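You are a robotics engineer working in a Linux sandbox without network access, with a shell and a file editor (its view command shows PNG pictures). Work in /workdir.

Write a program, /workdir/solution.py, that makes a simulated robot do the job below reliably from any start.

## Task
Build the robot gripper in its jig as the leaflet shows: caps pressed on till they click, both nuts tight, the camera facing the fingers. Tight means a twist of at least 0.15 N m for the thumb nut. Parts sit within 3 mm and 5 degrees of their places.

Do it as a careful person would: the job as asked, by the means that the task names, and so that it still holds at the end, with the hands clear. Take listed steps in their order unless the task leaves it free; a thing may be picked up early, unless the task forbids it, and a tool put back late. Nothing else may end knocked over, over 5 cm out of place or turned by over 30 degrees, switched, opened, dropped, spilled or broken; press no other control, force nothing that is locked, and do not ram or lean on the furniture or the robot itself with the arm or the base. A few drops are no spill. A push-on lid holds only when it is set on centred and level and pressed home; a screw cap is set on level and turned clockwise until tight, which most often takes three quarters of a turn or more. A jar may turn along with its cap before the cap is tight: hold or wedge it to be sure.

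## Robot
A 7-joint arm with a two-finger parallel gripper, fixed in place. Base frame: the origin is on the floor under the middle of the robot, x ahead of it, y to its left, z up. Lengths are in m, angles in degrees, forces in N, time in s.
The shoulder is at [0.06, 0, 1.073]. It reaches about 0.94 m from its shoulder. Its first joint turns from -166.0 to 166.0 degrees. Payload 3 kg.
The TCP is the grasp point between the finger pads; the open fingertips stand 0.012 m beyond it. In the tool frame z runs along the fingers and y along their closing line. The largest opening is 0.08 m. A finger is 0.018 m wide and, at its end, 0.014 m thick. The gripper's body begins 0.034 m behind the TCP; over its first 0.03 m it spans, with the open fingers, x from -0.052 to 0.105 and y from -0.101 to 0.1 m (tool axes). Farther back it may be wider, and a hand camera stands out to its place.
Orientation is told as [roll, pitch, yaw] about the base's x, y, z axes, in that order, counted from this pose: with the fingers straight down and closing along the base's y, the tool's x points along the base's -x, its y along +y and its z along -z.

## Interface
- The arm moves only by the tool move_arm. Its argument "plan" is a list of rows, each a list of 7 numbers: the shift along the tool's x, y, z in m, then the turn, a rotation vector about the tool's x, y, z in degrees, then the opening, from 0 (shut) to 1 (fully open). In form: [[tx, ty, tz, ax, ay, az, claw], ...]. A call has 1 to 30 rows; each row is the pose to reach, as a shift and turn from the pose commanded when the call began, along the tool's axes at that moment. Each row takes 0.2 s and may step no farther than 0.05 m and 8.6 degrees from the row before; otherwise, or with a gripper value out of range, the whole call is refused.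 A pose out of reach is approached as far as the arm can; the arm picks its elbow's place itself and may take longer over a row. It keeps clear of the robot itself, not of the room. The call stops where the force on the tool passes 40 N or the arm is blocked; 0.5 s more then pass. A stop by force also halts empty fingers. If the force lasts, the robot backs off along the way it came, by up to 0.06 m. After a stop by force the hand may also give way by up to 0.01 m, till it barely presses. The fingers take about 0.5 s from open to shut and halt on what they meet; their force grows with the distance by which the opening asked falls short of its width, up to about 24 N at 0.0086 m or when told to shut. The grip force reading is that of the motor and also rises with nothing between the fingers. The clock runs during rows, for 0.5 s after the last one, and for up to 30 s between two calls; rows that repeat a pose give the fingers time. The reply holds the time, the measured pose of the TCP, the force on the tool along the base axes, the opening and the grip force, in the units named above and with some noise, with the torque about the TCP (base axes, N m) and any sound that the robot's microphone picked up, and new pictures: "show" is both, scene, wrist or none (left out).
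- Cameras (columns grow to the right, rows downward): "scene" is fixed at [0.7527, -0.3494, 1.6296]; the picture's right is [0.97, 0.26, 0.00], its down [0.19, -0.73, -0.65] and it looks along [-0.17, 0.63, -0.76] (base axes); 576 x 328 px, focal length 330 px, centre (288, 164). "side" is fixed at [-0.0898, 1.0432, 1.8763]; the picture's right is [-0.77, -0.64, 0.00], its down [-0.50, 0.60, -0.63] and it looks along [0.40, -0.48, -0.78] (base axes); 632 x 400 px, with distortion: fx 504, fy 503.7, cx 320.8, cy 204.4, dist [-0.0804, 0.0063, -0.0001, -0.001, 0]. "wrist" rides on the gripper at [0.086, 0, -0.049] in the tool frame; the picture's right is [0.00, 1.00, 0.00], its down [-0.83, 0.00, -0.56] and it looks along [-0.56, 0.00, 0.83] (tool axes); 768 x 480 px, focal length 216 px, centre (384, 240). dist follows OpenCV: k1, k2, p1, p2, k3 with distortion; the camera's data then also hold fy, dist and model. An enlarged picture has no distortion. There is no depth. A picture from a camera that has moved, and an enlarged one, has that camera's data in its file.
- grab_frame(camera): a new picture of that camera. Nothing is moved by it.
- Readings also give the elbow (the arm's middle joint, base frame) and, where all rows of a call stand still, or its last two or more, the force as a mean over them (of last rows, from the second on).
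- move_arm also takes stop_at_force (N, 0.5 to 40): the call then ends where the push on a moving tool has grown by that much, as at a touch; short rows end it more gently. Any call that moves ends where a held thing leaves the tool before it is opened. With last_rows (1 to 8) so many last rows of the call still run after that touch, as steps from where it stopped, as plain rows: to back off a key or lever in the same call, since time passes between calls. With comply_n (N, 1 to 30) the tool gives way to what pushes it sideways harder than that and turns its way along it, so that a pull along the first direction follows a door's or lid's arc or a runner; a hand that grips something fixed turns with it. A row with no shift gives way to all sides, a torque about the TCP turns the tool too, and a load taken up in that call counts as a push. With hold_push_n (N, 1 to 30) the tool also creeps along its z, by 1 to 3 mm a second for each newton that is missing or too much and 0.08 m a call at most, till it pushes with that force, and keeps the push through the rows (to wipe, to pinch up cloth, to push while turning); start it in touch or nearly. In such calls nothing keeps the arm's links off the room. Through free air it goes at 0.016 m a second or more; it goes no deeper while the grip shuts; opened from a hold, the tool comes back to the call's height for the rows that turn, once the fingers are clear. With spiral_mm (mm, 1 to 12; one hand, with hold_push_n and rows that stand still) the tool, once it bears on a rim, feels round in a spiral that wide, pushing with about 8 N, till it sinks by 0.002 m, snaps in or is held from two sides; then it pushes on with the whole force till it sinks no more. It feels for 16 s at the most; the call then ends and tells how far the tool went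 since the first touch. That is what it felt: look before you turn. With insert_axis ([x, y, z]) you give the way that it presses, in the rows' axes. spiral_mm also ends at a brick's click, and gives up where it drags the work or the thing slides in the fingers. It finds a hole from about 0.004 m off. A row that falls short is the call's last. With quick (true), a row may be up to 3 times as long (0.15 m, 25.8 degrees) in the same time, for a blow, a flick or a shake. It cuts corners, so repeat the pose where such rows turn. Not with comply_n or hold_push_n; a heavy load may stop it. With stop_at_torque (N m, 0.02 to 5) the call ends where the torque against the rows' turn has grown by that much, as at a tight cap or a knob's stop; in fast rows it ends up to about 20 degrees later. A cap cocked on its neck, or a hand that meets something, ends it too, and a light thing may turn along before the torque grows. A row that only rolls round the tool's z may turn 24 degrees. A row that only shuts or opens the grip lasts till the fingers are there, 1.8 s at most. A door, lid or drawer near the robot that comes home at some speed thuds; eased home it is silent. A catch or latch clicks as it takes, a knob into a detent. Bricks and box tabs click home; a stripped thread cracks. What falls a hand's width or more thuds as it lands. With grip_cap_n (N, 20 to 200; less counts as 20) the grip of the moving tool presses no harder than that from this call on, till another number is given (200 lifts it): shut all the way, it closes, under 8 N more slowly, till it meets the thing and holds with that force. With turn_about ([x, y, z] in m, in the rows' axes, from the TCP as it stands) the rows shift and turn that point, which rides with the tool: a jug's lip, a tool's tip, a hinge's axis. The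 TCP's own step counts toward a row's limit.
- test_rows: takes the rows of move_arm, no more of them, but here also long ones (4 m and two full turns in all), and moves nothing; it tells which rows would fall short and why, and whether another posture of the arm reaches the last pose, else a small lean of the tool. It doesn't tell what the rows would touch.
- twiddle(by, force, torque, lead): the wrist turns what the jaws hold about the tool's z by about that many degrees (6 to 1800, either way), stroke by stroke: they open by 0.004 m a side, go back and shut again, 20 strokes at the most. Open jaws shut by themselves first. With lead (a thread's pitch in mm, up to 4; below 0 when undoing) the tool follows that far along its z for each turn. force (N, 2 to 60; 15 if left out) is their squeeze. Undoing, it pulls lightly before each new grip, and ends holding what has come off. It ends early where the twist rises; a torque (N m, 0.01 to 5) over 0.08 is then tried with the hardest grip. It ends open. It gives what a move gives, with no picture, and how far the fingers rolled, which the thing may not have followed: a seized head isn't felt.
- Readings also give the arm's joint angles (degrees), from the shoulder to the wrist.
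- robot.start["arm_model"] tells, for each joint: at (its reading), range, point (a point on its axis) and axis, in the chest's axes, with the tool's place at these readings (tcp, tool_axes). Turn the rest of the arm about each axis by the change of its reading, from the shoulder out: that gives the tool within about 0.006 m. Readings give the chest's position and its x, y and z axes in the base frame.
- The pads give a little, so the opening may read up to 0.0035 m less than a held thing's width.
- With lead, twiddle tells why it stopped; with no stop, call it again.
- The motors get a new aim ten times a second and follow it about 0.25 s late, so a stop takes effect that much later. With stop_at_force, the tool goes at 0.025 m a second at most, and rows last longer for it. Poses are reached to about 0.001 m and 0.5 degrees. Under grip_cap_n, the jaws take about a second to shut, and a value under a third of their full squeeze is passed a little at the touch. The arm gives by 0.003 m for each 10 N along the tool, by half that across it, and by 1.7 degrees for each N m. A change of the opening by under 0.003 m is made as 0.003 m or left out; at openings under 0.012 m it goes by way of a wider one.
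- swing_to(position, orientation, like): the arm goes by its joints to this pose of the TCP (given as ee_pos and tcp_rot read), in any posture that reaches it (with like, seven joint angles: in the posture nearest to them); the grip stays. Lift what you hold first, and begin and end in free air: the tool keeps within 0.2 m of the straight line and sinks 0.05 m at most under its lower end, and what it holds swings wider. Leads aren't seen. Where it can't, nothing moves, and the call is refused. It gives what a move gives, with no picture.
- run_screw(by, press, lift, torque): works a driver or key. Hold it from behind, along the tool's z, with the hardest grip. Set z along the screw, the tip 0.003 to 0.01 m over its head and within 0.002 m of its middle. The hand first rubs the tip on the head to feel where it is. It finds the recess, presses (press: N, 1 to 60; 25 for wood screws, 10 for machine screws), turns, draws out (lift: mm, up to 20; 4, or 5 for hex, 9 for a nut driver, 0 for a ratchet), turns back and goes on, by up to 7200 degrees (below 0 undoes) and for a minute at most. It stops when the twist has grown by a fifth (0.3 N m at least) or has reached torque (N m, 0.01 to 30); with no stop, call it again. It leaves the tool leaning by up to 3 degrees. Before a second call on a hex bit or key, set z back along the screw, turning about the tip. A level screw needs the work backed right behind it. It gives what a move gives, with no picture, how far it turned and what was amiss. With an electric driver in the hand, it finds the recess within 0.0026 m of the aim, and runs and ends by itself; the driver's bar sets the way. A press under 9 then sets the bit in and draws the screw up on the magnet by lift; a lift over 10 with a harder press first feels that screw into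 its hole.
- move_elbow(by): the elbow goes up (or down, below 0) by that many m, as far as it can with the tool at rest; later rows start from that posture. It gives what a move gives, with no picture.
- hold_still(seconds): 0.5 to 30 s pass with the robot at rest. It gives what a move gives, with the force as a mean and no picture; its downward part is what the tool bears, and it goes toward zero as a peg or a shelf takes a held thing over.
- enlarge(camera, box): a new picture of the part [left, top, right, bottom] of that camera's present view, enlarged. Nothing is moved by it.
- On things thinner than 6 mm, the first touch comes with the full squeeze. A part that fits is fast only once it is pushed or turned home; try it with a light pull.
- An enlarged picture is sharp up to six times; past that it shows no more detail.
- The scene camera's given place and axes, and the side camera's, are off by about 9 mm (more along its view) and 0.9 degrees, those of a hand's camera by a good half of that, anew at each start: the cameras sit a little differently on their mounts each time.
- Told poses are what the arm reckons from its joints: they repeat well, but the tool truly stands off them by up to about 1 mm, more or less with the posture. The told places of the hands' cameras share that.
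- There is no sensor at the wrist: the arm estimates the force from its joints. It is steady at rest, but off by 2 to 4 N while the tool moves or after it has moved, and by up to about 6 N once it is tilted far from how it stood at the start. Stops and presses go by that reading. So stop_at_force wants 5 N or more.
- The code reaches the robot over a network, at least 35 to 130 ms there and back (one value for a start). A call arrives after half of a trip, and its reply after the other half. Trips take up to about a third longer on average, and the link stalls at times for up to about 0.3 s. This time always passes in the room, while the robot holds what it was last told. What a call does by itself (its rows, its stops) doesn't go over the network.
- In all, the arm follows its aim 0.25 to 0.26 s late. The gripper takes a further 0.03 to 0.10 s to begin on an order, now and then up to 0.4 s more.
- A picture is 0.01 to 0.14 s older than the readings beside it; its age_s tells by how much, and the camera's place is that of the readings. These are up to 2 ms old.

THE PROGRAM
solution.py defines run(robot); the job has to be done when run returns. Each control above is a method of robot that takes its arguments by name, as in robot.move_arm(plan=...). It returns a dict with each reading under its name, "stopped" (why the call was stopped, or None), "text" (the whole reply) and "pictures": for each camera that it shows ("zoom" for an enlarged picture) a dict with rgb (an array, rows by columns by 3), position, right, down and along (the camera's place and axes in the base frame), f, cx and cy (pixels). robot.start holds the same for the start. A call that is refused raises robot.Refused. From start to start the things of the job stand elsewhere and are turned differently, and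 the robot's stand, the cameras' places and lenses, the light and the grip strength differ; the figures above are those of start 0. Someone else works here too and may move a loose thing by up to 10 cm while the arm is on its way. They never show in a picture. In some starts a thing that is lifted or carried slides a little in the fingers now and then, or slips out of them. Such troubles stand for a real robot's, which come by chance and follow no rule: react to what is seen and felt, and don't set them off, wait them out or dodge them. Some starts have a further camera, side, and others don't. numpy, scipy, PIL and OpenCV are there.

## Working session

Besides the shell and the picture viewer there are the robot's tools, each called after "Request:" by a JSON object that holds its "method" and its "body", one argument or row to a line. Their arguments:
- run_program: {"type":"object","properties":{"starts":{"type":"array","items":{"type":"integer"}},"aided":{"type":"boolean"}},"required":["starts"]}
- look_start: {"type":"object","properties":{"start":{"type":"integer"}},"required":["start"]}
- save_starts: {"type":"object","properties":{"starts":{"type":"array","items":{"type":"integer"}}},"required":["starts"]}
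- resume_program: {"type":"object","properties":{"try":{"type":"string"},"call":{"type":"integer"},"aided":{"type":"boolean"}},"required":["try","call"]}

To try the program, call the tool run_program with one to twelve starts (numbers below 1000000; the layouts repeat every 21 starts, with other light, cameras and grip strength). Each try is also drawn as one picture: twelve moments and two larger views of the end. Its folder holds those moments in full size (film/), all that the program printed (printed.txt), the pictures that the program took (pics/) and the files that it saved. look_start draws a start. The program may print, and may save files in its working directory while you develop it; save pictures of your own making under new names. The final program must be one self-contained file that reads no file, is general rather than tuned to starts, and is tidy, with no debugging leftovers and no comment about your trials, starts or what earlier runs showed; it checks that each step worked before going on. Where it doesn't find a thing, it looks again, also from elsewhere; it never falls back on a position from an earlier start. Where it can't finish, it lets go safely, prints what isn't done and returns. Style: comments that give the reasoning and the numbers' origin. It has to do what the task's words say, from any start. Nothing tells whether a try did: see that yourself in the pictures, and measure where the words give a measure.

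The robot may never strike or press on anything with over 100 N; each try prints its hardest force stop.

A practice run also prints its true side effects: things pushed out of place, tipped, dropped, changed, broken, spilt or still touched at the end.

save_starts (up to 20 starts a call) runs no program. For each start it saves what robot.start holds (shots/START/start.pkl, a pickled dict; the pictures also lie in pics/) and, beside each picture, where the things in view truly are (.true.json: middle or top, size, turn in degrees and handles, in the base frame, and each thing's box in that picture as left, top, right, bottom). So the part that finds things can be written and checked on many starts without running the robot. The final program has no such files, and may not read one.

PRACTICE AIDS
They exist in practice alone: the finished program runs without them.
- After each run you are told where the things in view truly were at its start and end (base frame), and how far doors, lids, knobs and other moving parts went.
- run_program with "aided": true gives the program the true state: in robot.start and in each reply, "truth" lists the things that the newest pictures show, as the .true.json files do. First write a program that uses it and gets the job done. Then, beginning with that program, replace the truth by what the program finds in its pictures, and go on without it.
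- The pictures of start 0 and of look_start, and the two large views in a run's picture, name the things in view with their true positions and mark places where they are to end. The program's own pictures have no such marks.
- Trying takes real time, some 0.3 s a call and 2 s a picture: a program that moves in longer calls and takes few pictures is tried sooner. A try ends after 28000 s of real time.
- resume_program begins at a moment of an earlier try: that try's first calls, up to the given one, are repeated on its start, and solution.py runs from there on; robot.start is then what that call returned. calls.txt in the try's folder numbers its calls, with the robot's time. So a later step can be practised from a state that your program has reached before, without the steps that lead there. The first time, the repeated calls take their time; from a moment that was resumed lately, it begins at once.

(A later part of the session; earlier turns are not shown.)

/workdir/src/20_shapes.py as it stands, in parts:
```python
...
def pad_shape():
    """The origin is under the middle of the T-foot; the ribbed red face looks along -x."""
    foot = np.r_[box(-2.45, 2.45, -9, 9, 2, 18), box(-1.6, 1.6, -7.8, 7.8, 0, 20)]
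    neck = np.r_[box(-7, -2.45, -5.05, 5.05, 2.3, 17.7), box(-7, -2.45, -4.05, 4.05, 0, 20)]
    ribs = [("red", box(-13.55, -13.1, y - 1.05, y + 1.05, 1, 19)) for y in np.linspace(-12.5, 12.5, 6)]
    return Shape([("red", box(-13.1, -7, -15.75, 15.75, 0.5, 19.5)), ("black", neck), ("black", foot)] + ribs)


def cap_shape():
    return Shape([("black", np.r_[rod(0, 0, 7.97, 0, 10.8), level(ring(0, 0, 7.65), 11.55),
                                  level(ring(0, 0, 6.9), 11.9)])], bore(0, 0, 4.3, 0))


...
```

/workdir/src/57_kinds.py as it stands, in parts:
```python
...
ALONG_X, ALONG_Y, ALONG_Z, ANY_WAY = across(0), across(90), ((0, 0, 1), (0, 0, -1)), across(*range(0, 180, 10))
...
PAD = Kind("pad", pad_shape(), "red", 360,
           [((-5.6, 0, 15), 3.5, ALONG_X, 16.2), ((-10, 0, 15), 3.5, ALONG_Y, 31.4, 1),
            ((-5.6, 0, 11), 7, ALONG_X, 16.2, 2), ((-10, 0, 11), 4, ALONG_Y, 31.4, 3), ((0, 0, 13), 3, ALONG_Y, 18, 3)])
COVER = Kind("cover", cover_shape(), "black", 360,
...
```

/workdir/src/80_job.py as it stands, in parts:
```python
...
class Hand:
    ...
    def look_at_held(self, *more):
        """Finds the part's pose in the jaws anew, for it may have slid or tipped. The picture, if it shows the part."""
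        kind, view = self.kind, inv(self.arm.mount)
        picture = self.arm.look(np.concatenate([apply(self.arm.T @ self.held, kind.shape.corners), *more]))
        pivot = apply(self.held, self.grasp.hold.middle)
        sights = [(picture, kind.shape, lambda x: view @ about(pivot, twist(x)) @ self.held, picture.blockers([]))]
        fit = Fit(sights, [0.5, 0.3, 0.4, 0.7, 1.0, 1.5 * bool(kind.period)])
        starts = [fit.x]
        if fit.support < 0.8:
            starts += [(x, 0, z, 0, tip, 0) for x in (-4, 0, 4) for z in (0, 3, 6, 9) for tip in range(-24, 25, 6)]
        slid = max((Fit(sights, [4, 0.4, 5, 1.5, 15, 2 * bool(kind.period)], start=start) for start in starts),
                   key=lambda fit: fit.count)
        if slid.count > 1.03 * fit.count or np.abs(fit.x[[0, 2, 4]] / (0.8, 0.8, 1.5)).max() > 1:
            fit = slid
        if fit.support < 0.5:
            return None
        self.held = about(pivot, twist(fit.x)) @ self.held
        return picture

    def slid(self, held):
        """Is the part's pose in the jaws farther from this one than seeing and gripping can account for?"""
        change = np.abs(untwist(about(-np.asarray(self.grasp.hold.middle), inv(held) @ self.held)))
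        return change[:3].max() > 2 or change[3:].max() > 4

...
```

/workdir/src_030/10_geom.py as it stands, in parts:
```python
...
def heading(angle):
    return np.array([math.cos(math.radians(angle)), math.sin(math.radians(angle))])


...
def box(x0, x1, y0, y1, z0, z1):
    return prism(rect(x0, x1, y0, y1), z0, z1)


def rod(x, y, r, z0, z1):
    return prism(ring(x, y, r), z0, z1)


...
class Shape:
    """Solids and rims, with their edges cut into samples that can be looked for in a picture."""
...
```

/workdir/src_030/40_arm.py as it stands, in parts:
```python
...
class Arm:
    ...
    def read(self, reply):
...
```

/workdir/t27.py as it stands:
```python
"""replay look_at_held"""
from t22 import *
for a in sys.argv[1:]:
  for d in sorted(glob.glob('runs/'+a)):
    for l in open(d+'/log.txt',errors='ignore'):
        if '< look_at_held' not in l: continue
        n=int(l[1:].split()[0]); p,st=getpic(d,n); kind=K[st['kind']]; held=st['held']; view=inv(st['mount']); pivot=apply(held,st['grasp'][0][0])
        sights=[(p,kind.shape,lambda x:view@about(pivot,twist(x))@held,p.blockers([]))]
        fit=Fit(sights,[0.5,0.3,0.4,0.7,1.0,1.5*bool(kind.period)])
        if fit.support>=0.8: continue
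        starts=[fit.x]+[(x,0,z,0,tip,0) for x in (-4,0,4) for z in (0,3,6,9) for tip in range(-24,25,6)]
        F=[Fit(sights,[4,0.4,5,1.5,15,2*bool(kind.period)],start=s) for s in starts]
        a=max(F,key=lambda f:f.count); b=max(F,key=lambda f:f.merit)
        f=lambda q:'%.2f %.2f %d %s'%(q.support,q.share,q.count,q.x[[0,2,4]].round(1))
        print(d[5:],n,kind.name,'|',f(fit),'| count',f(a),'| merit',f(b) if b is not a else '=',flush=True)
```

View /workdir/v/a.png

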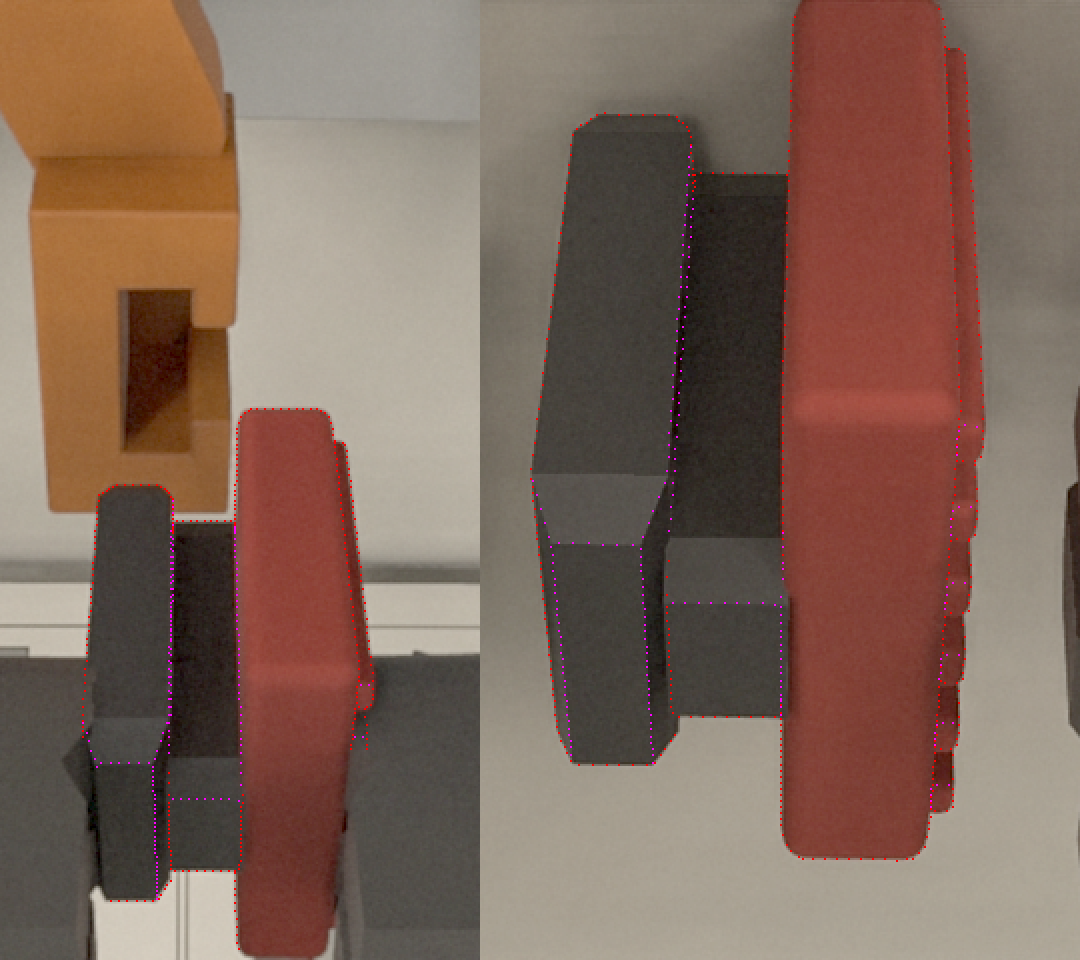

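```bash
cd /workdir && python - <<'E'
p='src/20_shapes.py'; s=open(p).read()
old=s[s.index('    foot = np.r_[box(-2.45, 2.45'):s.index("def cap_shape")]
new='''    foot = np.r_[box(-2.5, 2.45, -9, 9, 2, 17.9), box(-1.65, 1.6, -7.8, 7.8, 0, 19.9)]
    neck = np.r_[box(-6.8, -2.5, -5, 5, 2, 17.9), box(-6.8, -2.5, -4, 4, 0, 19.9)]
    ribs = [("red", box(-13.9, -13, y - 1, y + 1, 1.2, 18.7)) for y in np.linspace(-12.45, 12.45, 6)]
    return Shape([("red", cushion(box(-11.9, -7.9, -14.85, 14.85, 1.1, 18.8), 1.1)), ("black", neck), ("black", foot)]
                 + ribs)


'''
open(p,'w').write(s.replace(old,new))
p='src/10_geom.py'; s=open(p).read()
s=s.replace('''def rod(x, y, r, z0, z1):''','''def cushion(core, r):
    """A box grown by r, with round edges."""
    arc = [heading(angle) for angle in (0, 30, 60, 90)]
    octant = np.array([(*(around * up[0]), up[1]) for around in arc for up in arc[:3]] + [(0, 0, 1)])
    return np.concatenate([corner + r * np.sign(corner - core.mean(0)) * octant for corner in core])


def rod(x, y, r, z0, z1):''')
open(p,'w').write(s)
p='src/80_job.py'; s=open(p).read()
s=s.replace("key=lambda fit: fit.count)\n        if slid.count > 1.03 * fit.count","key=lambda fit: fit.merit)\n        if slid.merit > 1.06 * fit.merit"); open(p,'w').write(s)
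p='src/57_kinds.py'; s=open(p).read()
s=s.replace("[((-5.6, 0, 15), 3.5, ALONG_X, 16.2), ((-10, 0, 15), 3.5, ALONG_Y, 31.4, 1),\n            ((-5.6, 0, 11), 7, ALONG_X, 16.2, 2), ((-10, 0, 11), 4, ALONG_Y, 31.4, 3)","[((-5.6, 0, 15), 3.5, ALONG_X, 16.2), ((-10, 0, 15), 3.5, ALONG_Y, 31.9, 1),\n            ((-5.6, 0, 11), 7, ALONG_X, 16.2, 2), ((-10, 0, 11), 4, ALONG_Y, 31.9, 3)"); open(p,'w').write(s)
E
grep -n "31.9" src/57_kinds.py | wc -l; sed -i 's/if fit.support>=0.8: continue/if (fit.support>=0.8 and not os.environ.get("KIND")) or os.environ.get("KIND",kind.name)!=kind.name: continue/' t27.py; KIND=pad python t27.py '030_start1[0-3]' '030_start[67]' | cut -c1-150; cat mk.py; ls probes
```

```text
2
030_start10 286 pad | 0.93 0.93 469 [-1.2  0.4  0.3] | count 0.93 0.92 468 [-1.5  0.6  0.6] | merit =
030_start10 309 pad | 0.95 0.93 475 [-1.1  0.3 -0.2] | count 0.95 0.92 474 [-1.3  0.4 -0.1] | merit =
030_start11 381 pad | 0.89 0.93 652 [ 0.1 -0.2  0.4] | count 0.90 0.94 657 [ 0.1 -0.2  0.5] | merit =
030_start11 394 pad | 0.95 0.95 482 [-0.9  0.4  0.2] | count 0.97 0.97 484 [-1.1  0.6  0.4] | merit 0.97 0.97 484 [-1.1  0.6  0.4]
030_start11 416 pad | 0.90 0.91 467 [-1.4  0.5  0.2] | count 0.92 0.91 430 [-1.7  0.8  0.3] | merit 0.93 0.92 428 [-1.8  0.8  0.3]
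030_start11 422 pad | 0.90 0.89 425 [-0.7  0.6  0.3] | count 0.93 0.91 429 [-1.   0.8  0.7] | merit =
030_start12 330 pad | 0.93 0.93 503 [-1.   0.6  0.2] | count 0.92 0.93 505 [-1.3  0.9  0.4] | merit =
030_start12 353 pad | 0.90 0.91 417 [-1.1  0.4 -0.2] | count 0.93 0.93 416 [-1.7  0.9  0.2] | merit =
030_start13 305 pad | 0.92 0.91 416 [-1.1  0.4  0.1] | count 0.92 0.91 416 [-1.4  0.6  0.3] | merit =
030_start13 311 pad | 0.93 0.91 420 [-0.6  0.5  0.5] | count 0.93 0.90 419 [-0.9  0.7  0.9] | merit =
030_start13 328 pad | 0.91 0.91 464 [-1.   0.2  0. ] | count 0.90 0.91 462 [-1.3  0.5  0.2] | merit =
030_start6 288 pad | 0.92 0.92 464 [-1.2  0.5 -0.2] | count 0.93 0.92 432 [-1.5  0.7 -0.1] | merit 0.93 0.93 432 [-1.5  0.7 -0.1]
030_start6 308 pad | 0.92 0.91 458 [-1.1  0.4  0.1] | count 0.91 0.89 450 [-1.5  0.8  0.4] | merit 0.93 0.91 446 [-1.5  0.8  0.4]
030_start7 42 pad | 1.00 1.00 448 [-0.1  0.1  0.2] | count 1.00 1.00 450 [-0.1  0.1  0.2] | merit =
030_start7 329 pad | 0.92 0.93 464 [-1.2  0.3 -0.2] | count 0.93 0.93 450 [-1.5  0.5  0. ] | merit =
030_start7 351 pad | 0.90 0.92 422 [-1.1  0.5  0.2] | count 0.90 0.92 423 [-1.6  0.9  0.5] | merit =
030_start7 357 pad | 0.92 0.93 423 [-0.7  0.6  0.4] | count 0.92 0.93 422 [-1.   0.9  0.7] | merit 0.93 0.94 418 [-1.   0.9  0.7]
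"""mk.py [until] [run call [statefile]] [+probe.py] -> dev solution.py"""
import sys,glob,base64,zlib,ast,pickle
extra=[a[1:] for a in sys.argv if a.startswith('+')]; a=[x for x in sys.argv if not x.startswith('+')]
until=int(a[1]) if len(a)>1 else 99
res=None
if len(a)>3:
    d=glob.glob(f'/workdir/runs/{a[2]}*')[0]
    st=pickle.load(open(f'{d}/{a[4]}.pkl' if len(a)>4 else f'{d}/s{int(a[3]):03d}.pkl','rb'))
    if isinstance(st,tuple): st=st[-1]
    res=(int(a[3]),base64.b64encode(zlib.compress(pickle.dumps(st))).decode())
src=''.join(open(f).read() for f in sorted(glob.glob('/workdir/src/[0-8]*.py')))
src+=f'\n_UNTIL={until}\n_RESUME={res!r}\n'+open('/workdir/devwrap.py').read()+''.join(open(f).read() for f in extra)
ast.parse(src); open('/workdir/solution.py','w').write(src); print(len(src.splitlines()),'lines')
drag.py
finger.py
frame.py
nut1.py
nut2.py
nut3.py
scan.py
```

```bash
cd /workdir && cat src/40_arm.py; sed -n 110,135p src/60_plan.py
```

```text
# ---------------------------------------------------------------- the arm and its camera

DOWN = np.diag([-1.0, 1, -1, 1])             # fingers straight down, the camera on the -x side
SHOULDER = np.array([60.0, 0, 1073])
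TIP = 11.8                                   # from the TCP to the fingertips, found by touching the table
TOUCH = 6                                    # N; the force reading wanders by up to 4 N on the move


def tool_pose(x, y, z, yaw, pitch=0.0):
    """With a positive pitch the camera's side of the hand is raised."""
    return pose(x, y, z, yaw) @ twist([0, 0, 0, 0, pitch, 0]) @ DOWN


def azimuth(point):
    return math.degrees(math.atan2(point[1] - SHOULDER[1], point[0] - SHOULDER[0]))


def unpack(T):
    """A tool pose as place, lean (a level rotation vector) and yaw counted from the way out from the shoulder.

    The last joint has its dead sector near -135 degrees, so the yaw runs from there and no blend crosses it.
    """
    lean = lean_of(T @ DOWN)
    yaw = yaw_of(twist([0, 0, 0, *-lean]) @ T @ DOWN) - azimuth(T[:3, 3])
    return np.r_[T[:3, 3], lean[:2], wrap(yaw - 45) + 45]


def pack(v):
    return twist([*v[:5], 0]) @ pose(yaw=v[5] + azimuth(v)) @ DOWN


def between(A, B, step=44.0, turn=7.5, via=()):
    """Poses from A to B, at most `step` mm and about `turn` degrees apart, over the points `via` of the ground plan."""
    a, b = unpack(A), unpack(B)
    plan = np.array([a[:2], *via, b[:2]])
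    along = np.r_[0, np.cumsum(np.linalg.norm(np.diff(plan, axis=0), axis=1) + 1e-6)]
    angle = np.linalg.norm(b[3:5] - a[3:5]) + abs(b[5] + azimuth(b) - a[5] - azimuth(a))
    n = max(1, math.ceil(math.hypot(along[-1], b[2] - a[2]) / step), math.ceil(angle / turn))
    path = np.linspace(a, b, n + 1)
    path[:, :2] = np.transpose([np.interp(np.linspace(0, along[-1], n + 1), along, axis) for axis in plan.T])
    return [pack(v) for v in path[1:]]


def told_pose(data):
    T = np.eye(4)
    u, _, vt = np.linalg.svd(np.stack([data["right"], data["down"], data["along"]], 1))
    T[:3, :3], T[:3, 3] = u @ vt, 1000 * np.asarray(data["position"])
    return T


class Arm:
    """Moves the tool to poses in the base frame and takes pictures with the hand's camera."""

    def __init__(self, robot):
        self.robot, self.sounds = robot, []
        self.read(robot.start)
        self.opening = min(self.width, 80.0)
        self.lens = robot.start["pictures"]["wrist"]
        self.told_mount = inv(self.T) @ told_pose(self.lens)
        self.mount = self.told_mount

    def read(self, reply):
        self.T = np.eye(4)
        self.T[:3, :3] = Rotation.from_euler("xyz", reply["tcp_rot"], degrees=True).as_matrix() @ DOWN[:3, :3]
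        self.T[:3, 3] = 1000 * np.asarray(reply["ee_pos"])
        self.width, self.last_joint = 1000 * reply["width"], reply["joint angles"][6]
        self.stopped = reply.get("stopped") or ""
        if reply.get("heard"):
            self.sounds.append(str(reply["heard"]))

    def follow(self, poses, **options):
        """Goes through these poses. False if the arm was stopped or fell short.

        Rows count from the measured pose, which takes out the arm's standing error.
        """
        poses = list(poses)
        while poses:
            rows, last = [], self.T
            while poses and len(rows) < 22:              # 22 rows turn by less than half a turn
                step = untwist(inv(last) @ poses[0])
                pieces = math.ceil(max(np.linalg.norm(step[:3]) / 47, np.linalg.norm(step[3:]) / 8))   # a row's limits
                last = last @ twist(step / pieces) if pieces > 1 else poses.pop(0)
                row = untwist(inv(self.T) @ last)
                rows.append([float(v) for v in (*(row[:3] / 1000), *row[3:], self.opening / 80)])
            self.read(self.robot.move_arm(plan=rows, **options))
            miss = untwist(inv(self.T) @ last)
            if self.stopped or np.linalg.norm(miss[:3]) > 10 or np.linalg.norm(miss[3:]) > 5:
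                return False
        return True

    def go(self, T, step=44.0):
        """A plain move through free air. The last pose is repeated so that the arm is at rest for a picture."""
        return self.follow(between(self.T, T, step) + [T, T])

    def feel(self, T, step, force):
        """A slow move, `step` mm a row, that ends at a push of this many N. False if it did."""
        return self.follow(between(self.T, T, step, step) + [T], stop_at_force=force)

    def grip(self, opening):
        self.opening = float(np.clip(opening, 0, 80))
        self.follow([self.T])

    def look(self, points=None):
        """A picture that is enlarged as far as it can be with all these points in it."""
        whole = Picture(self.lens, self.T, self.mount, self.width)
        low, high = np.zeros(2), whole.size
        if points is not None:
            uv = np.clip(whole.project(points), low, high)
            low, high = uv.min(0), uv.max(0)
        half = whole.size / 2 * np.clip(((high - low) / whole.size).max(), 1 / 6, 1)    # sharp up to six times
        middle = np.clip((low + high) / 2, half, whole.size - half)
        reply = self.robot.enlarge(camera="wrist", box=[float(v) for v in (*(middle - half), *(middle + half))])
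        return Picture(reply["pictures"]["zoom"], self.T, self.mount, self.width)


        need = np.array([T[2, 3] + relief.rise(T, points) + clearance for T in path])
        need[[0, -1]] = np.maximum(need[[0, -1]], (start[2, 3], end[2, 3]))
        z = (need - np.maximum(np.abs(along[:, None] - along) - clearance, 0)).max(1)    # rises early, at 45 degrees
        if not via:
            z = np.minimum(np.maximum.accumulate(z), np.maximum.accumulate(z[::-1])[::-1])
        path = [shifted(T, z=height - T[2, 3]) for T, height in zip(path, z)]
        if max(map(overreach, path)) < 3:
            break
        path = [drawn_in(T) for T in path]
    up, down = between(start, path[0], clearance), between(path[-1], end, clearance / 2)
    # The arm follows a quarter of a second late; a repeated pose keeps it from cutting a corner.
    return up + path[::3] + path[-1:] * 2 + down + [end] * 2
```

```bash
cd /workdir && ls probes src && wc -l src/*.py && cat devwrap.py | head -120
```

```text
probes:
drag.py
finger.py
frame.py
nut1.py
nut2.py
nut3.py
scan.py

src:
00_head.py
10_geom.py
20_shapes.py
30_fit.py
40_arm.py
50_find.py
55_parts.py
57_kinds.py
60_plan.py
65_grasp.py
70_bench.py
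80_job.py
85_build.py
    12 src/00_head.py
   201 src/10_geom.py
   150 src/20_shapes.py
   153 src/30_fit.py
   115 src/40_arm.py
    57 src/50_find.py
   276 src/55_parts.py
   114 src/57_kinds.py
   123 src/60_plan.py
   160 src/65_grasp.py
   259 src/70_bench.py
   177 src/80_job.py
   195 src/85_build.py
  1992 total


# ================================================================ DEV ONLY
import pickle as _pk, time as _tm, base64 as _b64, traceback as _tb, zlib as _zl
np.set_printoptions(suppress=True, linewidth=200, precision=2)
_LOG = open('log.txt', 'w'); _S = dict(calls=0, pics=0, t0=_tm.time(), pic=None, builder=None)
def _log(*a):
    print('[%d %.0f]' % (_S['calls'], _tm.time() - _S['t0']), *a, file=_LOG); _LOG.flush()
class _Robot:
    def __init__(s, r): s._r = r; s.start = r.start; s.Refused = r.Refused
    def __getattr__(s, n):
        f = getattr(s._r, n)
        def g(**k):
            _S['calls'] += 1
            r = f(**k)
            if n not in ('enlarge', 'grab_frame'):
                extra = {a: b for a, b in r.items() if a not in ('clock','ee_pos','tcp_rot','wrist_force','moment','width','finger_force','joint angles','elbow','chest position','chest axes','text','pictures','stopped','truth','mean force') and b is not None and not a.startswith(('joints allow','stopped in'))}
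                _log('   ', n, len(k.get('plan', ())), {a: b for a, b in k.items() if a != 'plan'} or '', 't%.0f' % r['clock'], np.array(r['ee_pos']) * 1000, np.array(r['tcp_rot']), 'F', np.array(r['wrist_force']), 'w%.1f' % (r['width'] * 1000), 'g%.0f' % r['finger_force'], 'J', np.array(r['joint angles']).round().astype(int), 'STOP ' + str(r['stopped']).split('; the commanded')[0] if r.get('stopped') else '', extra or '')
                if n != 'move_arm' or 'spiral_mm' in k or 'click' in r['text'] or 'thud' in r['text']: _log('      TEXT', r['text'][:900].replace('\n', ' | '))
            return r
        return g
_look = Arm.look
def _look2(s, points=None):
    p = _look(s, points); p.n = _S['calls']; _S['pic'] = p
    _pk.dump((dict(rgb=cv2.imencode('.png', p.rgb)[1], f=p.f, cx=p.cx + .5, cy=p.cy + .5), p.tool, s.mount, p.width, _state(_S['builder'])), open('p%03d.pkl' % p.n, 'wb'))
    _log('    look f=%.0f' % p.f); return p
Arm.look = _look2
_fit = Fit.__init__
def _fit2(s, *a, **k):
    _fit(s, *a, **k); _S.setdefault('fits', []).append(s)
Fit.__init__ = _fit2
def _draw(name, fits):
    p = _S['pic']; im = (255 * (p.rgb[..., ::-1] / 255.) ** 0.6).astype(np.uint8).copy()
    for f in fits:
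        for e, place in getattr(f, 'seen', []):
            if e.picture is not p: continue
            T = place(f.x); uv = p.pixels(apply(T, e.points)); ok = (e.weight > 0) & (np.abs(e.misses(T)) < 0.3)
            for (u, v), o in zip(np.rint(uv).astype(int), ok):
                if 0 <= u < im.shape[1] and 0 <= v < im.shape[0]: im[v, u] = (0, 255, 0) if o else (0, 0, 255)
    cv2.putText(im, name, (4, 14), 0, 0.5, (0, 255, 255), 1)
    cv2.imwrite('o%03d_%s.jpg' % (p.n, name.split()[0]), im, [1, 92])
def _fmt(v):
    if isinstance(v, np.ndarray) and v.shape == (4, 4):
        be = _S['builder'].bench
        U = inv(be.jig) @ v if be.jig is not None else v
        return str(np.r_[U[:3, 3], yaw_of(U), tilt_of(U)].round(1))
    if isinstance(v, np.ndarray) and v.shape == (3,):
        be = _S['builder'].bench
        return str((apply(inv(be.jig), v) if be.jig is not None else v).round(1))
    if isinstance(v, Loose): return '%s %.2f %s' % (v.kind.name, v.score, _fmt(v.T))
    if isinstance(v, Grasp): return 'grasp(hold %s w%s tool %s lean %.0f open %.1f cost %.1f turn %s)' % (v.hold.middle, v.hold.width, np.r_[v.tool[:3, 3], yaw_of(v.tool @ DOWN)].round(1), tilt_of(v.tool @ DOWN), v.opening, v.cost, None if v.turn is None else round(yaw_of(v.turn)))
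    if isinstance(v, (Step, Kind)): return v.name
    if isinstance(v, tuple): return '(' + ', '.join(_fmt(x) for x in v) + ')'
    if isinstance(v, (list, dict, Picture)): return '.'
    if isinstance(v, float): return '%.2f' % v
    return str(v) if len(str(v)) < 80 else '.'
def _trace(cls, name, fits=0, pre=False, quiet=False):
    f = getattr(cls, name) if cls else globals()[name]
    def g(*a, **k):
        s = a[0]; args = a[1:] if cls else [x for x in a if isinstance(x, (Kind, Step))]
        if pre: _log('>', name, *[_fmt(x) for x in args])
        n0 = len(_S.setdefault('fits', [])); t = _tm.process_time(); pic0 = _S['pic']
        h0 = getattr(s, 'held', None)
        try: r = f(*a, **k)
        except Lost: _log('<', name, 'LOST'); raise
        if name == 'look_at_held': pv = apply(h0, s.grasp.hold.middle); _log('      HELD', s.kind.name, s.grasp.hold.middle, untwist(pose(*-pv) @ s.held @ inv(h0) @ pose(*pv)))
        if name == 'close_on': seen = inv(s.arm.T) @ a[1].T; _log('      OFF', apply(seen, a[2].hold.middle) - apply(inv(a[2].tool), a[2].hold.middle), 'width', s.arm.width)
        dt = _tm.process_time() - t
        if not quiet or dt > 3: _log('<', name, *[_fmt(x) for x in args], '->', _fmt(r), 'cpu %.1f' % dt)
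        fs = _S['fits'][n0:]
        if fits:
            best = sorted(fs, key=lambda q: -q.count)
            for q in best[:fits]: _log('      fit sup %.2f share %.2f n %d x' % (q.support, q.share, q.count), q.x[:30], 'err', q.error[:6])
            if fs and _S['pic'] is not None: _draw(name + ' ' + ' '.join(_fmt(x) for x in args)[:40], best[:1])
        if fits or name in ('review', 'set_up', 'find_fixtures', 'search'): del _S['fits'][n0:]
        if name == 'find_fixtures': _log('      fixtures', *[_fmt(T) for _, T in s.fixtures], 'jig', np.r_[s.jig[:3, 3], yaw_of(s.jig)], 'mount', untwist(inv(s.arm.told_mount) @ s.arm.mount))
        return r
    setattr(cls, name, g) if cls else globals().__setitem__(name, g)
_KINDS = {st.kind.name: st.kind for st in STEPS}
def _state(b):
    be = b.bench; shapes = [f[0] for f in FIXTURES]
    return dict(mount=b.arm.mount, told=b.arm.told_mount, lens={k: v for k, v in b.arm.lens.items() if k in ('f', 'cx', 'cy')}, opening=b.arm.opening, jig=be.jig, T=b.arm.T, width=b.arm.width,
                fixtures=[(shapes.index(s), T) for s, T in be.fixtures], loose=[(p.score, p.kind.name, p.T) for p in be.loose], built=[STEPS.index(s) for s in be.built],
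                kind=b.kind and b.kind.name, held=b.held, grasp=b.grasp and (tuple(b.grasp.hold), *b.grasp[1:]))
def _restore(b, st):
    be = b.bench; a = b.arm
    a.mount, a.told_mount, a.opening = st['mount'], st['told'], st['opening']; a.lens = dict(st['lens'], rgb=np.zeros((480, 768, 3), np.uint8))
    be.jig = st['jig']; be.fixtures = [(FIXTURES[k][0], T) for k, T in st['fixtures']]
    be.loose = [Loose(s, _KINDS[n], T) for s, n, T in st['loose']]; be.built = [STEPS[k] for k in st['built']]
    b.kind = st['kind'] and _KINDS[st['kind']]; b.held = st['held']; b.grasp = st['grasp'] and Grasp(Hold(*st['grasp'][0]), *st['grasp'][1:])
def _save():
    b = _S['builder']
    if b.kind is None:
        _pk.dump(_state(b), open('s%03d.pkl' % _S['calls'], 'wb')); _log('SAVED', _S['calls'], 'built', len(b.bench.built))
for _n in ('set_up', 'find_fixtures', 'confirm'): _trace(Bench, _n)
_trace(Bench, 'review', quiet=True); _trace(Bench, 'travel', quiet=True)
for _n in ('inspect', 'search'): _trace(Bench, _n, pre=True)
_trace(Bench, 'refit', 2); _trace(Bench, 'measure', 1); _trace(None, 'find_pose', 3); _trace(None, 'resting_place'); _trace(None, 'drag_plan')
for _n in ('look_at_held', 'check'): _trace(Builder, _n, 1)
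for _n in ('close_on', 'lower', 'next_part'): _trace(Builder, _n)
for _n in ('shut_in', 'suited', 'choose'): _trace(Builder, _n, quiet=True)
for _n in ('do', 'pick', 'put_down', 'insert', 'press', 'tighten', 'recover', 'centre', 'withdraw', 'drag'): _trace(Builder, _n, pre=True)
_sits = sits
def sits(kind, T, seat):
    off = inv(seat) @ T; r = _sits(kind, T, seat)
    _log('      SITS', kind.name, r, apply(off, kind.middle) - kind.middle, 'yaw %.1f tilt %.1f' % (yaw_of(off), tilt_of(off))); return r
_init = Builder.__init__
def _init2(s, robot):
    if _RESUME:
        robot.start = dict(robot.start, pictures={'wrist': dict(right=[1, 0, 0], down=[0, 1, 0], along=[0, 0, 1], position=[0, 0, 0])})
    _S['builder'] = s; _init(s, robot)
    do = s.do
    def do2(step):
        if step in s.bench.built: return
        _save(); _log('      loose', '; '.join(_fmt(x) for x in s.bench.loose))
        if STEPS.index(step) >= _UNTIL: raise GiveUp('dev stop')
        return do(step)
    s.do = do2
    if _RESUME:
        _restore(s, _pk.loads(_zl.decompress(_b64.b64decode(_RESUME[1])))); _S['calls'] = _RESUME[0]
```

```bash
cd /workdir && cat src/40_arm.py src/80_job.py
```

```text
# ---------------------------------------------------------------- the arm and its camera

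DOWN = np.diag([-1.0, 1, -1, 1])             # fingers straight down, the camera on the -x side
SHOULDER = np.array([60.0, 0, 1073])
TIP = 11.8                                   # from the TCP to the fingertips, found by touching the table
TOUCH = 6                                    # N; the force reading wanders by up to 4 N on the move


def tool_pose(x, y, z, yaw, pitch=0.0):
    """With a positive pitch the camera's side of the hand is raised."""
    return pose(x, y, z, yaw) @ twist([0, 0, 0, 0, pitch, 0]) @ DOWN


def azimuth(point):
    return math.degrees(math.atan2(point[1] - SHOULDER[1], point[0] - SHOULDER[0]))


def unpack(T):
    """A tool pose as place, lean (a level rotation vector) and yaw counted from the way out from the shoulder.

    The last joint has its dead sector near -135 degrees, so the yaw runs from there and no blend crosses it.
    """
    lean = lean_of(T @ DOWN)
    yaw = yaw_of(twist([0, 0, 0, *-lean]) @ T @ DOWN) - azimuth(T[:3, 3])
    return np.r_[T[:3, 3], lean[:2], wrap(yaw - 45) + 45]


def pack(v):
    return twist([*v[:5], 0]) @ pose(yaw=v[5] + azimuth(v)) @ DOWN


def between(A, B, step=44.0, turn=7.5, via=()):
    """Poses from A to B, at most `step` mm and about `turn` degrees apart, over the points `via` of the ground plan."""
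    a, b = unpack(A), unpack(B)
    plan = np.array([a[:2], *via, b[:2]])
    along = np.r_[0, np.cumsum(np.linalg.norm(np.diff(plan, axis=0), axis=1) + 1e-6)]
    angle = np.linalg.norm(b[3:5] - a[3:5]) + abs(b[5] + azimuth(b) - a[5] - azimuth(a))
    n = max(1, math.ceil(math.hypot(along[-1], b[2] - a[2]) / step), math.ceil(angle / turn))
    path = np.linspace(a, b, n + 1)
    path[:, :2] = np.transpose([np.interp(np.linspace(0, along[-1], n + 1), along, axis) for axis in plan.T])
    return [pack(v) for v in path[1:]]


def told_pose(data):
    T = np.eye(4)
    u, _, vt = np.linalg.svd(np.stack([data["right"], data["down"], data["along"]], 1))
    T[:3, :3], T[:3, 3] = u @ vt, 1000 * np.asarray(data["position"])
    return T


class Arm:
    """Moves the tool to poses in the base frame and takes pictures with the hand's camera."""

    def __init__(self, robot):
        self.robot, self.sounds = robot, []
        self.read(robot.start)
        self.opening = min(self.width, 80.0)
        self.lens = robot.start["pictures"]["wrist"]
        self.told_mount = inv(self.T) @ told_pose(self.lens)
        self.mount = self.told_mount

    def read(self, reply):
        self.T = np.eye(4)
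        self.T[:3, :3] = Rotation.from_euler("xyz", reply["tcp_rot"], degrees=True).as_matrix() @ DOWN[:3, :3]
        self.T[:3, 3] = 1000 * np.asarray(reply["ee_pos"])
        self.width, self.last_joint = 1000 * reply["width"], reply["joint angles"][6]
        self.stopped = reply.get("stopped") or ""
        if reply.get("heard"):
            self.sounds.append(str(reply["heard"]))

    def follow(self, poses, **options):
        """Goes through these poses. False if the arm was stopped or fell short.

        Rows count from the measured pose, which takes out the arm's standing error.
        """
        poses = list(poses)
        while poses:
            rows, last = [], self.T
            while poses and len(rows) < 22:              # 22 rows turn by less than half a turn
                step = untwist(inv(last) @ poses[0])
                pieces = math.ceil(max(np.linalg.norm(step[:3]) / 47, np.linalg.norm(step[3:]) / 8))   # a row's limits
                last = last @ twist(step / pieces) if pieces > 1 else poses.pop(0)
                row = untwist(inv(self.T) @ last)
                rows.append([float(v) for v in (*(row[:3] / 1000), *row[3:], self.opening / 80)])
            self.read(self.robot.move_arm(plan=rows, **options))
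            miss = untwist(inv(self.T) @ last)
            if self.stopped or np.linalg.norm(miss[:3]) > 10 or np.linalg.norm(miss[3:]) > 5:
                return False
        return True

    def go(self, T, step=44.0):
        """A plain move through free air. The last pose is repeated so that the arm is at rest for a picture."""
        return self.follow(between(self.T, T, step) + [T, T])

    def feel(self, T, step, force):
        """A slow move, `step` mm a row, that ends at a push of this many N. False if it did."""
        return self.follow(between(self.T, T, step, step) + [T], stop_at_force=force)

    def grip(self, opening):
        self.opening = float(np.clip(opening, 0, 80))
        self.follow([self.T])

    def look(self, points=None):
        """A picture that is enlarged as far as it can be with all these points in it."""
        whole = Picture(self.lens, self.T, self.mount, self.width)
        low, high = np.zeros(2), whole.size
        if points is not None:
            uv = np.clip(whole.project(points), low, high)
            low, high = uv.min(0), uv.max(0)
        half = whole.size / 2 * np.clip(((high - low) / whole.size).max(), 1 / 6, 1)    # sharp up to six times
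        middle = np.clip((low + high) / 2, half, whole.size - half)
        reply = self.robot.enlarge(camera="wrist", box=[float(v) for v in (*(middle - half), *(middle + half))])
        return Picture(reply["pictures"]["zoom"], self.T, self.mount, self.width)


# ---------------------------------------------------------------- handling the parts

class Lost(Exception):
    """The part has left the jaws."""


class Hand:
    """Takes up loose parts, carries them and sets them down, and knows how they sit in the jaws."""

    def __init__(self, robot):
        self.arm = Arm(robot)
        self.bench = Bench(self.arm)
        self.kind = self.grasp = self.held = None        # what is in the jaws, by which grasp, its pose in the tool
        self.doubt, self._suited = 0.0, {}

    def suited(self, kind):
        """The grasps that suit the next seat for a part of this kind."""
        step = next(step for step in STEPS if step.kind is kind and step not in self.bench.built)
        if step not in self._suited:
            then = self.bench.things(least=np.inf, steps=STEPS[:STEPS.index(step)])
            self._suited[step] = suited_grasps(Relief(self.bench.jig, then), step)
        return self._suited[step]

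    def choose(self, part, things=None):
        """A grasp that also suits the seat if there is one, else any that gets the part up; None if none does."""
        relief, kind = Relief(self.bench.jig, things or self.bench.things(part)), part.kind
        options = self.suited(kind) if not things and tilt_of(part.T) < 25 else []
        return (best_grasp(relief, kind, part.T, options, self.doubt)
                or best_grasp(relief, kind, part.T, grasps(kind, tuple(part.T[2, :3].round(2))), self.doubt))

    def first_for(self, part):
        """The part to lay hands on in order to get at this one: itself, or one in the way. None if nothing helps."""
        bench = self.bench
        if self.choose(part):
            return part
        grasp, in_the_way = self.choose(part, bench.things(least=np.inf)), []
        if grasp:
            hand = hand_points(grasp.hold.width, grasp.opening, 2.5)
            in_the_way = [other for other in bench.loose if other is not part
                          and Relief(bench.jig, [(other.kind.shape, other.T)]).rise(part.T @ grasp.tool, hand) > 0]
        return (next((other for other in in_the_way if self.choose(other)), None)
                or next((other for other in [part] + in_the_way
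                         if drag_plan(bench.jig, bench.things(other), other.kind, other.T)), None))

    def drag(self, part):
        """Draws a part that is too far off or too hemmed in to be grasped along the table, with a push of some 5 N."""
        arm, bench, kind, spot = self.arm, self.bench, part.kind, middle_of(part)
        tool, shift = drag_plan(bench.jig, bench.things(part), kind, part.T)
        bench.travel(shifted(tool, z=60), 50)
        seen = bench.confirm(part)
        if seen and np.linalg.norm(middle_of(seen) - spot) < 5 and bench.travel(shifted(tool, z=10), 0):
            tool = shifted(tool, *(middle_of(seen) - spot)[:2])
            arm.feel(shifted(tool, z=6), 2, TOUCH)
            arm.feel(shifted(tool, z=-3), 1, TOUCH)
            start = shifted(arm.T, z=-1.5 if arm.stopped else 0)
            arm.follow([start] + between(start, shifted(start, *shift), 4), stop_at_force=15)
            spot = spot + (arm.T - start)[:3, 3]
            arm.feel(shifted(arm.T, z=15), 3, 15)
            bench.forget(seen)
        elif seen:
            return
        bench.search(kind, spot)

    def pick(self, part):
        """True once the part is in the jaws. It is looked at from above, and again when they stand round it."""
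        arm, bench, kind, spot = self.arm, self.bench, part.kind, middle_of(part)
        grasp = self.choose(part)
        if not grasp:
            self.drag(part)
            return False
        bench.travel(part.T @ grasp.tool @ pose(z=-75), grasp.opening)
        part = bench.confirm(part)
        for _ in range(3):
            grasp = part and self.choose(part)
            if not grasp:
                break
            target, corners = part.T @ grasp.tool, apply(part.T, kind.shape.corners)
            back = part.T[:3, :3] @ grasp.back * (corners[:, 2].max() - target[2, 3] + TIP + 5)
            if not bench.travel(shifted(target, *back), grasp.opening):
                return False
            arm.feel(target, 3, TOUCH)
            part = bench.refit(part, arm.look(np.r_[corners, around(target[:3, 3], 16)]), [part.T])
            if part and self.close_on(part, grasp):
                return True
        if not part:
            bench.search(kind, spot)
        return False

    def close_on(self, part, grasp):
        """Shuts the jaws if they stand within 2 mm and 2.5 degrees of the grasp. True if they then hold its width."""
        arm, seen = self.arm, inv(self.arm.T) @ part.T
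        off = apply(seen, grasp.hold.middle) - apply(inv(grasp.tool), grasp.hold.middle)
        if np.abs(off).max() > 2 or (seen @ grasp.tool)[1, 1] < math.cos(math.radians(2.5)):
            return False
        arm.grip(0)
        if abs(arm.width - grasp.hold.width + 0.5) > 3:
            arm.grip(grasp.opening)
            return False
        self.bench.forget(part)
        self.kind, self.grasp, self.held = part.kind, grasp, shifted(inv(grasp.tool), off[0], 0, off[2])
        return True

    def still_held(self):
        if self.arm.width < self.grasp.hold.width - 6 or "left the tool" in self.arm.stopped:
            raise Lost

    def recover(self):
        """Looks for a part that has slipped out: it lies near where the hand has stopped."""
        arm, kind, spot = self.arm, self.kind, apply(self.arm.T @ self.held, self.kind.middle)
        self.kind = None
        arm.go(shifted(arm.T, z=80), 10)
        return self.bench.search(kind, spot) or self.bench.search(kind)

    def carry(self, T):
        """Takes the held part to the pose T. False if the arm didn't get there."""
        arm, goal = self.arm, T @ inv(self.held)
        arrived = self.bench.travel(goal, load=apply(self.held, self.kind.body))
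        self.still_held()
        if arrived and arm.T[2, 3] > goal[2, 3] + 2:
            arm.feel(goal, 4, TOUCH)
            self.still_held()
        return arrived

    def look_at_held(self, *more):
        """Finds the part's pose in the jaws anew, for it may have slid or tipped. The picture, if it shows the part."""
        kind, view = self.kind, inv(self.arm.mount)
        picture = self.arm.look(np.concatenate([apply(self.arm.T @ self.held, kind.shape.corners), *more]))
        pivot = apply(self.held, self.grasp.hold.middle)
        sights = [(picture, kind.shape, lambda x: view @ about(pivot, twist(x)) @ self.held, picture.blockers([]))]
        fit = Fit(sights, [0.5, 0.3, 0.4, 0.7, 1.0, 1.5 * bool(kind.period)])
        starts = [fit.x]
        if fit.support < 0.8:
            starts += [(x, 0, z, 0, tip, 0) for x in (-4, 0, 4) for z in (0, 3, 6, 9) for tip in range(-24, 25, 6)]
        slid = max((Fit(sights, [4, 0.4, 5, 1.5, 15, 2 * bool(kind.period)], start=start) for start in starts),
                   key=lambda fit: fit.merit)
        if slid.merit > 1.06 * fit.merit or np.abs(fit.x[[0, 2, 4]] / (0.8, 0.8, 1.5)).max() > 1:
            fit = slid
        if fit.support < 0.5:
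            return None
        self.held = about(pivot, twist(fit.x)) @ self.held
        return picture

    def slid(self, held):
        """Is the part's pose in the jaws farther from this one than seeing and gripping can account for?"""
        change = np.abs(untwist(about(-np.asarray(self.grasp.hold.middle), inv(held) @ self.held)))
        return change[:3].max() > 2 or change[3:].max() > 4

    def put_down(self):
        """Sets the held part on a free spot, turned so that it can be taken anew by a grasp that suits its seat."""
        arm, bench, kind = self.arm, self.bench, self.kind
        for _ in range(3):
            held = self.held
            plan = resting_place(bench.jig, bench.things(steps=STEPS), kind, inv(held), self.grasp.hold.width,
                                 apply(arm.T @ held, kind.middle), self.suited(kind))
            if plan is None:
                raise GiveUp(f"there is no room to set down the {kind.name}")
            T, opening, drop = plan
            if self.carry(shifted(T, z=16)):
                self.look_at_held()
                if not self.slid(held):
                    break
        arm.feel(shifted(T, z=drop or -1.0) @ inv(self.held), 1.5, TOUCH)
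        self.still_held()
        self.let_go(opening)
        if tilt_of(T) < 3:
            bench.place(kind, T)
        else:
            bench.search(kind, apply(T, kind.middle))

    def let_go(self, opening):
        arm = self.arm
        top = apply(arm.T @ self.held, self.kind.shape.corners)[:, 2].max()
        arm.grip(min(opening, self.grasp.opening))
        arm.feel(shifted(arm.T, z=top + TIP + 8 - arm.T[2, 3]), 4, 15)
        self.kind = None
```

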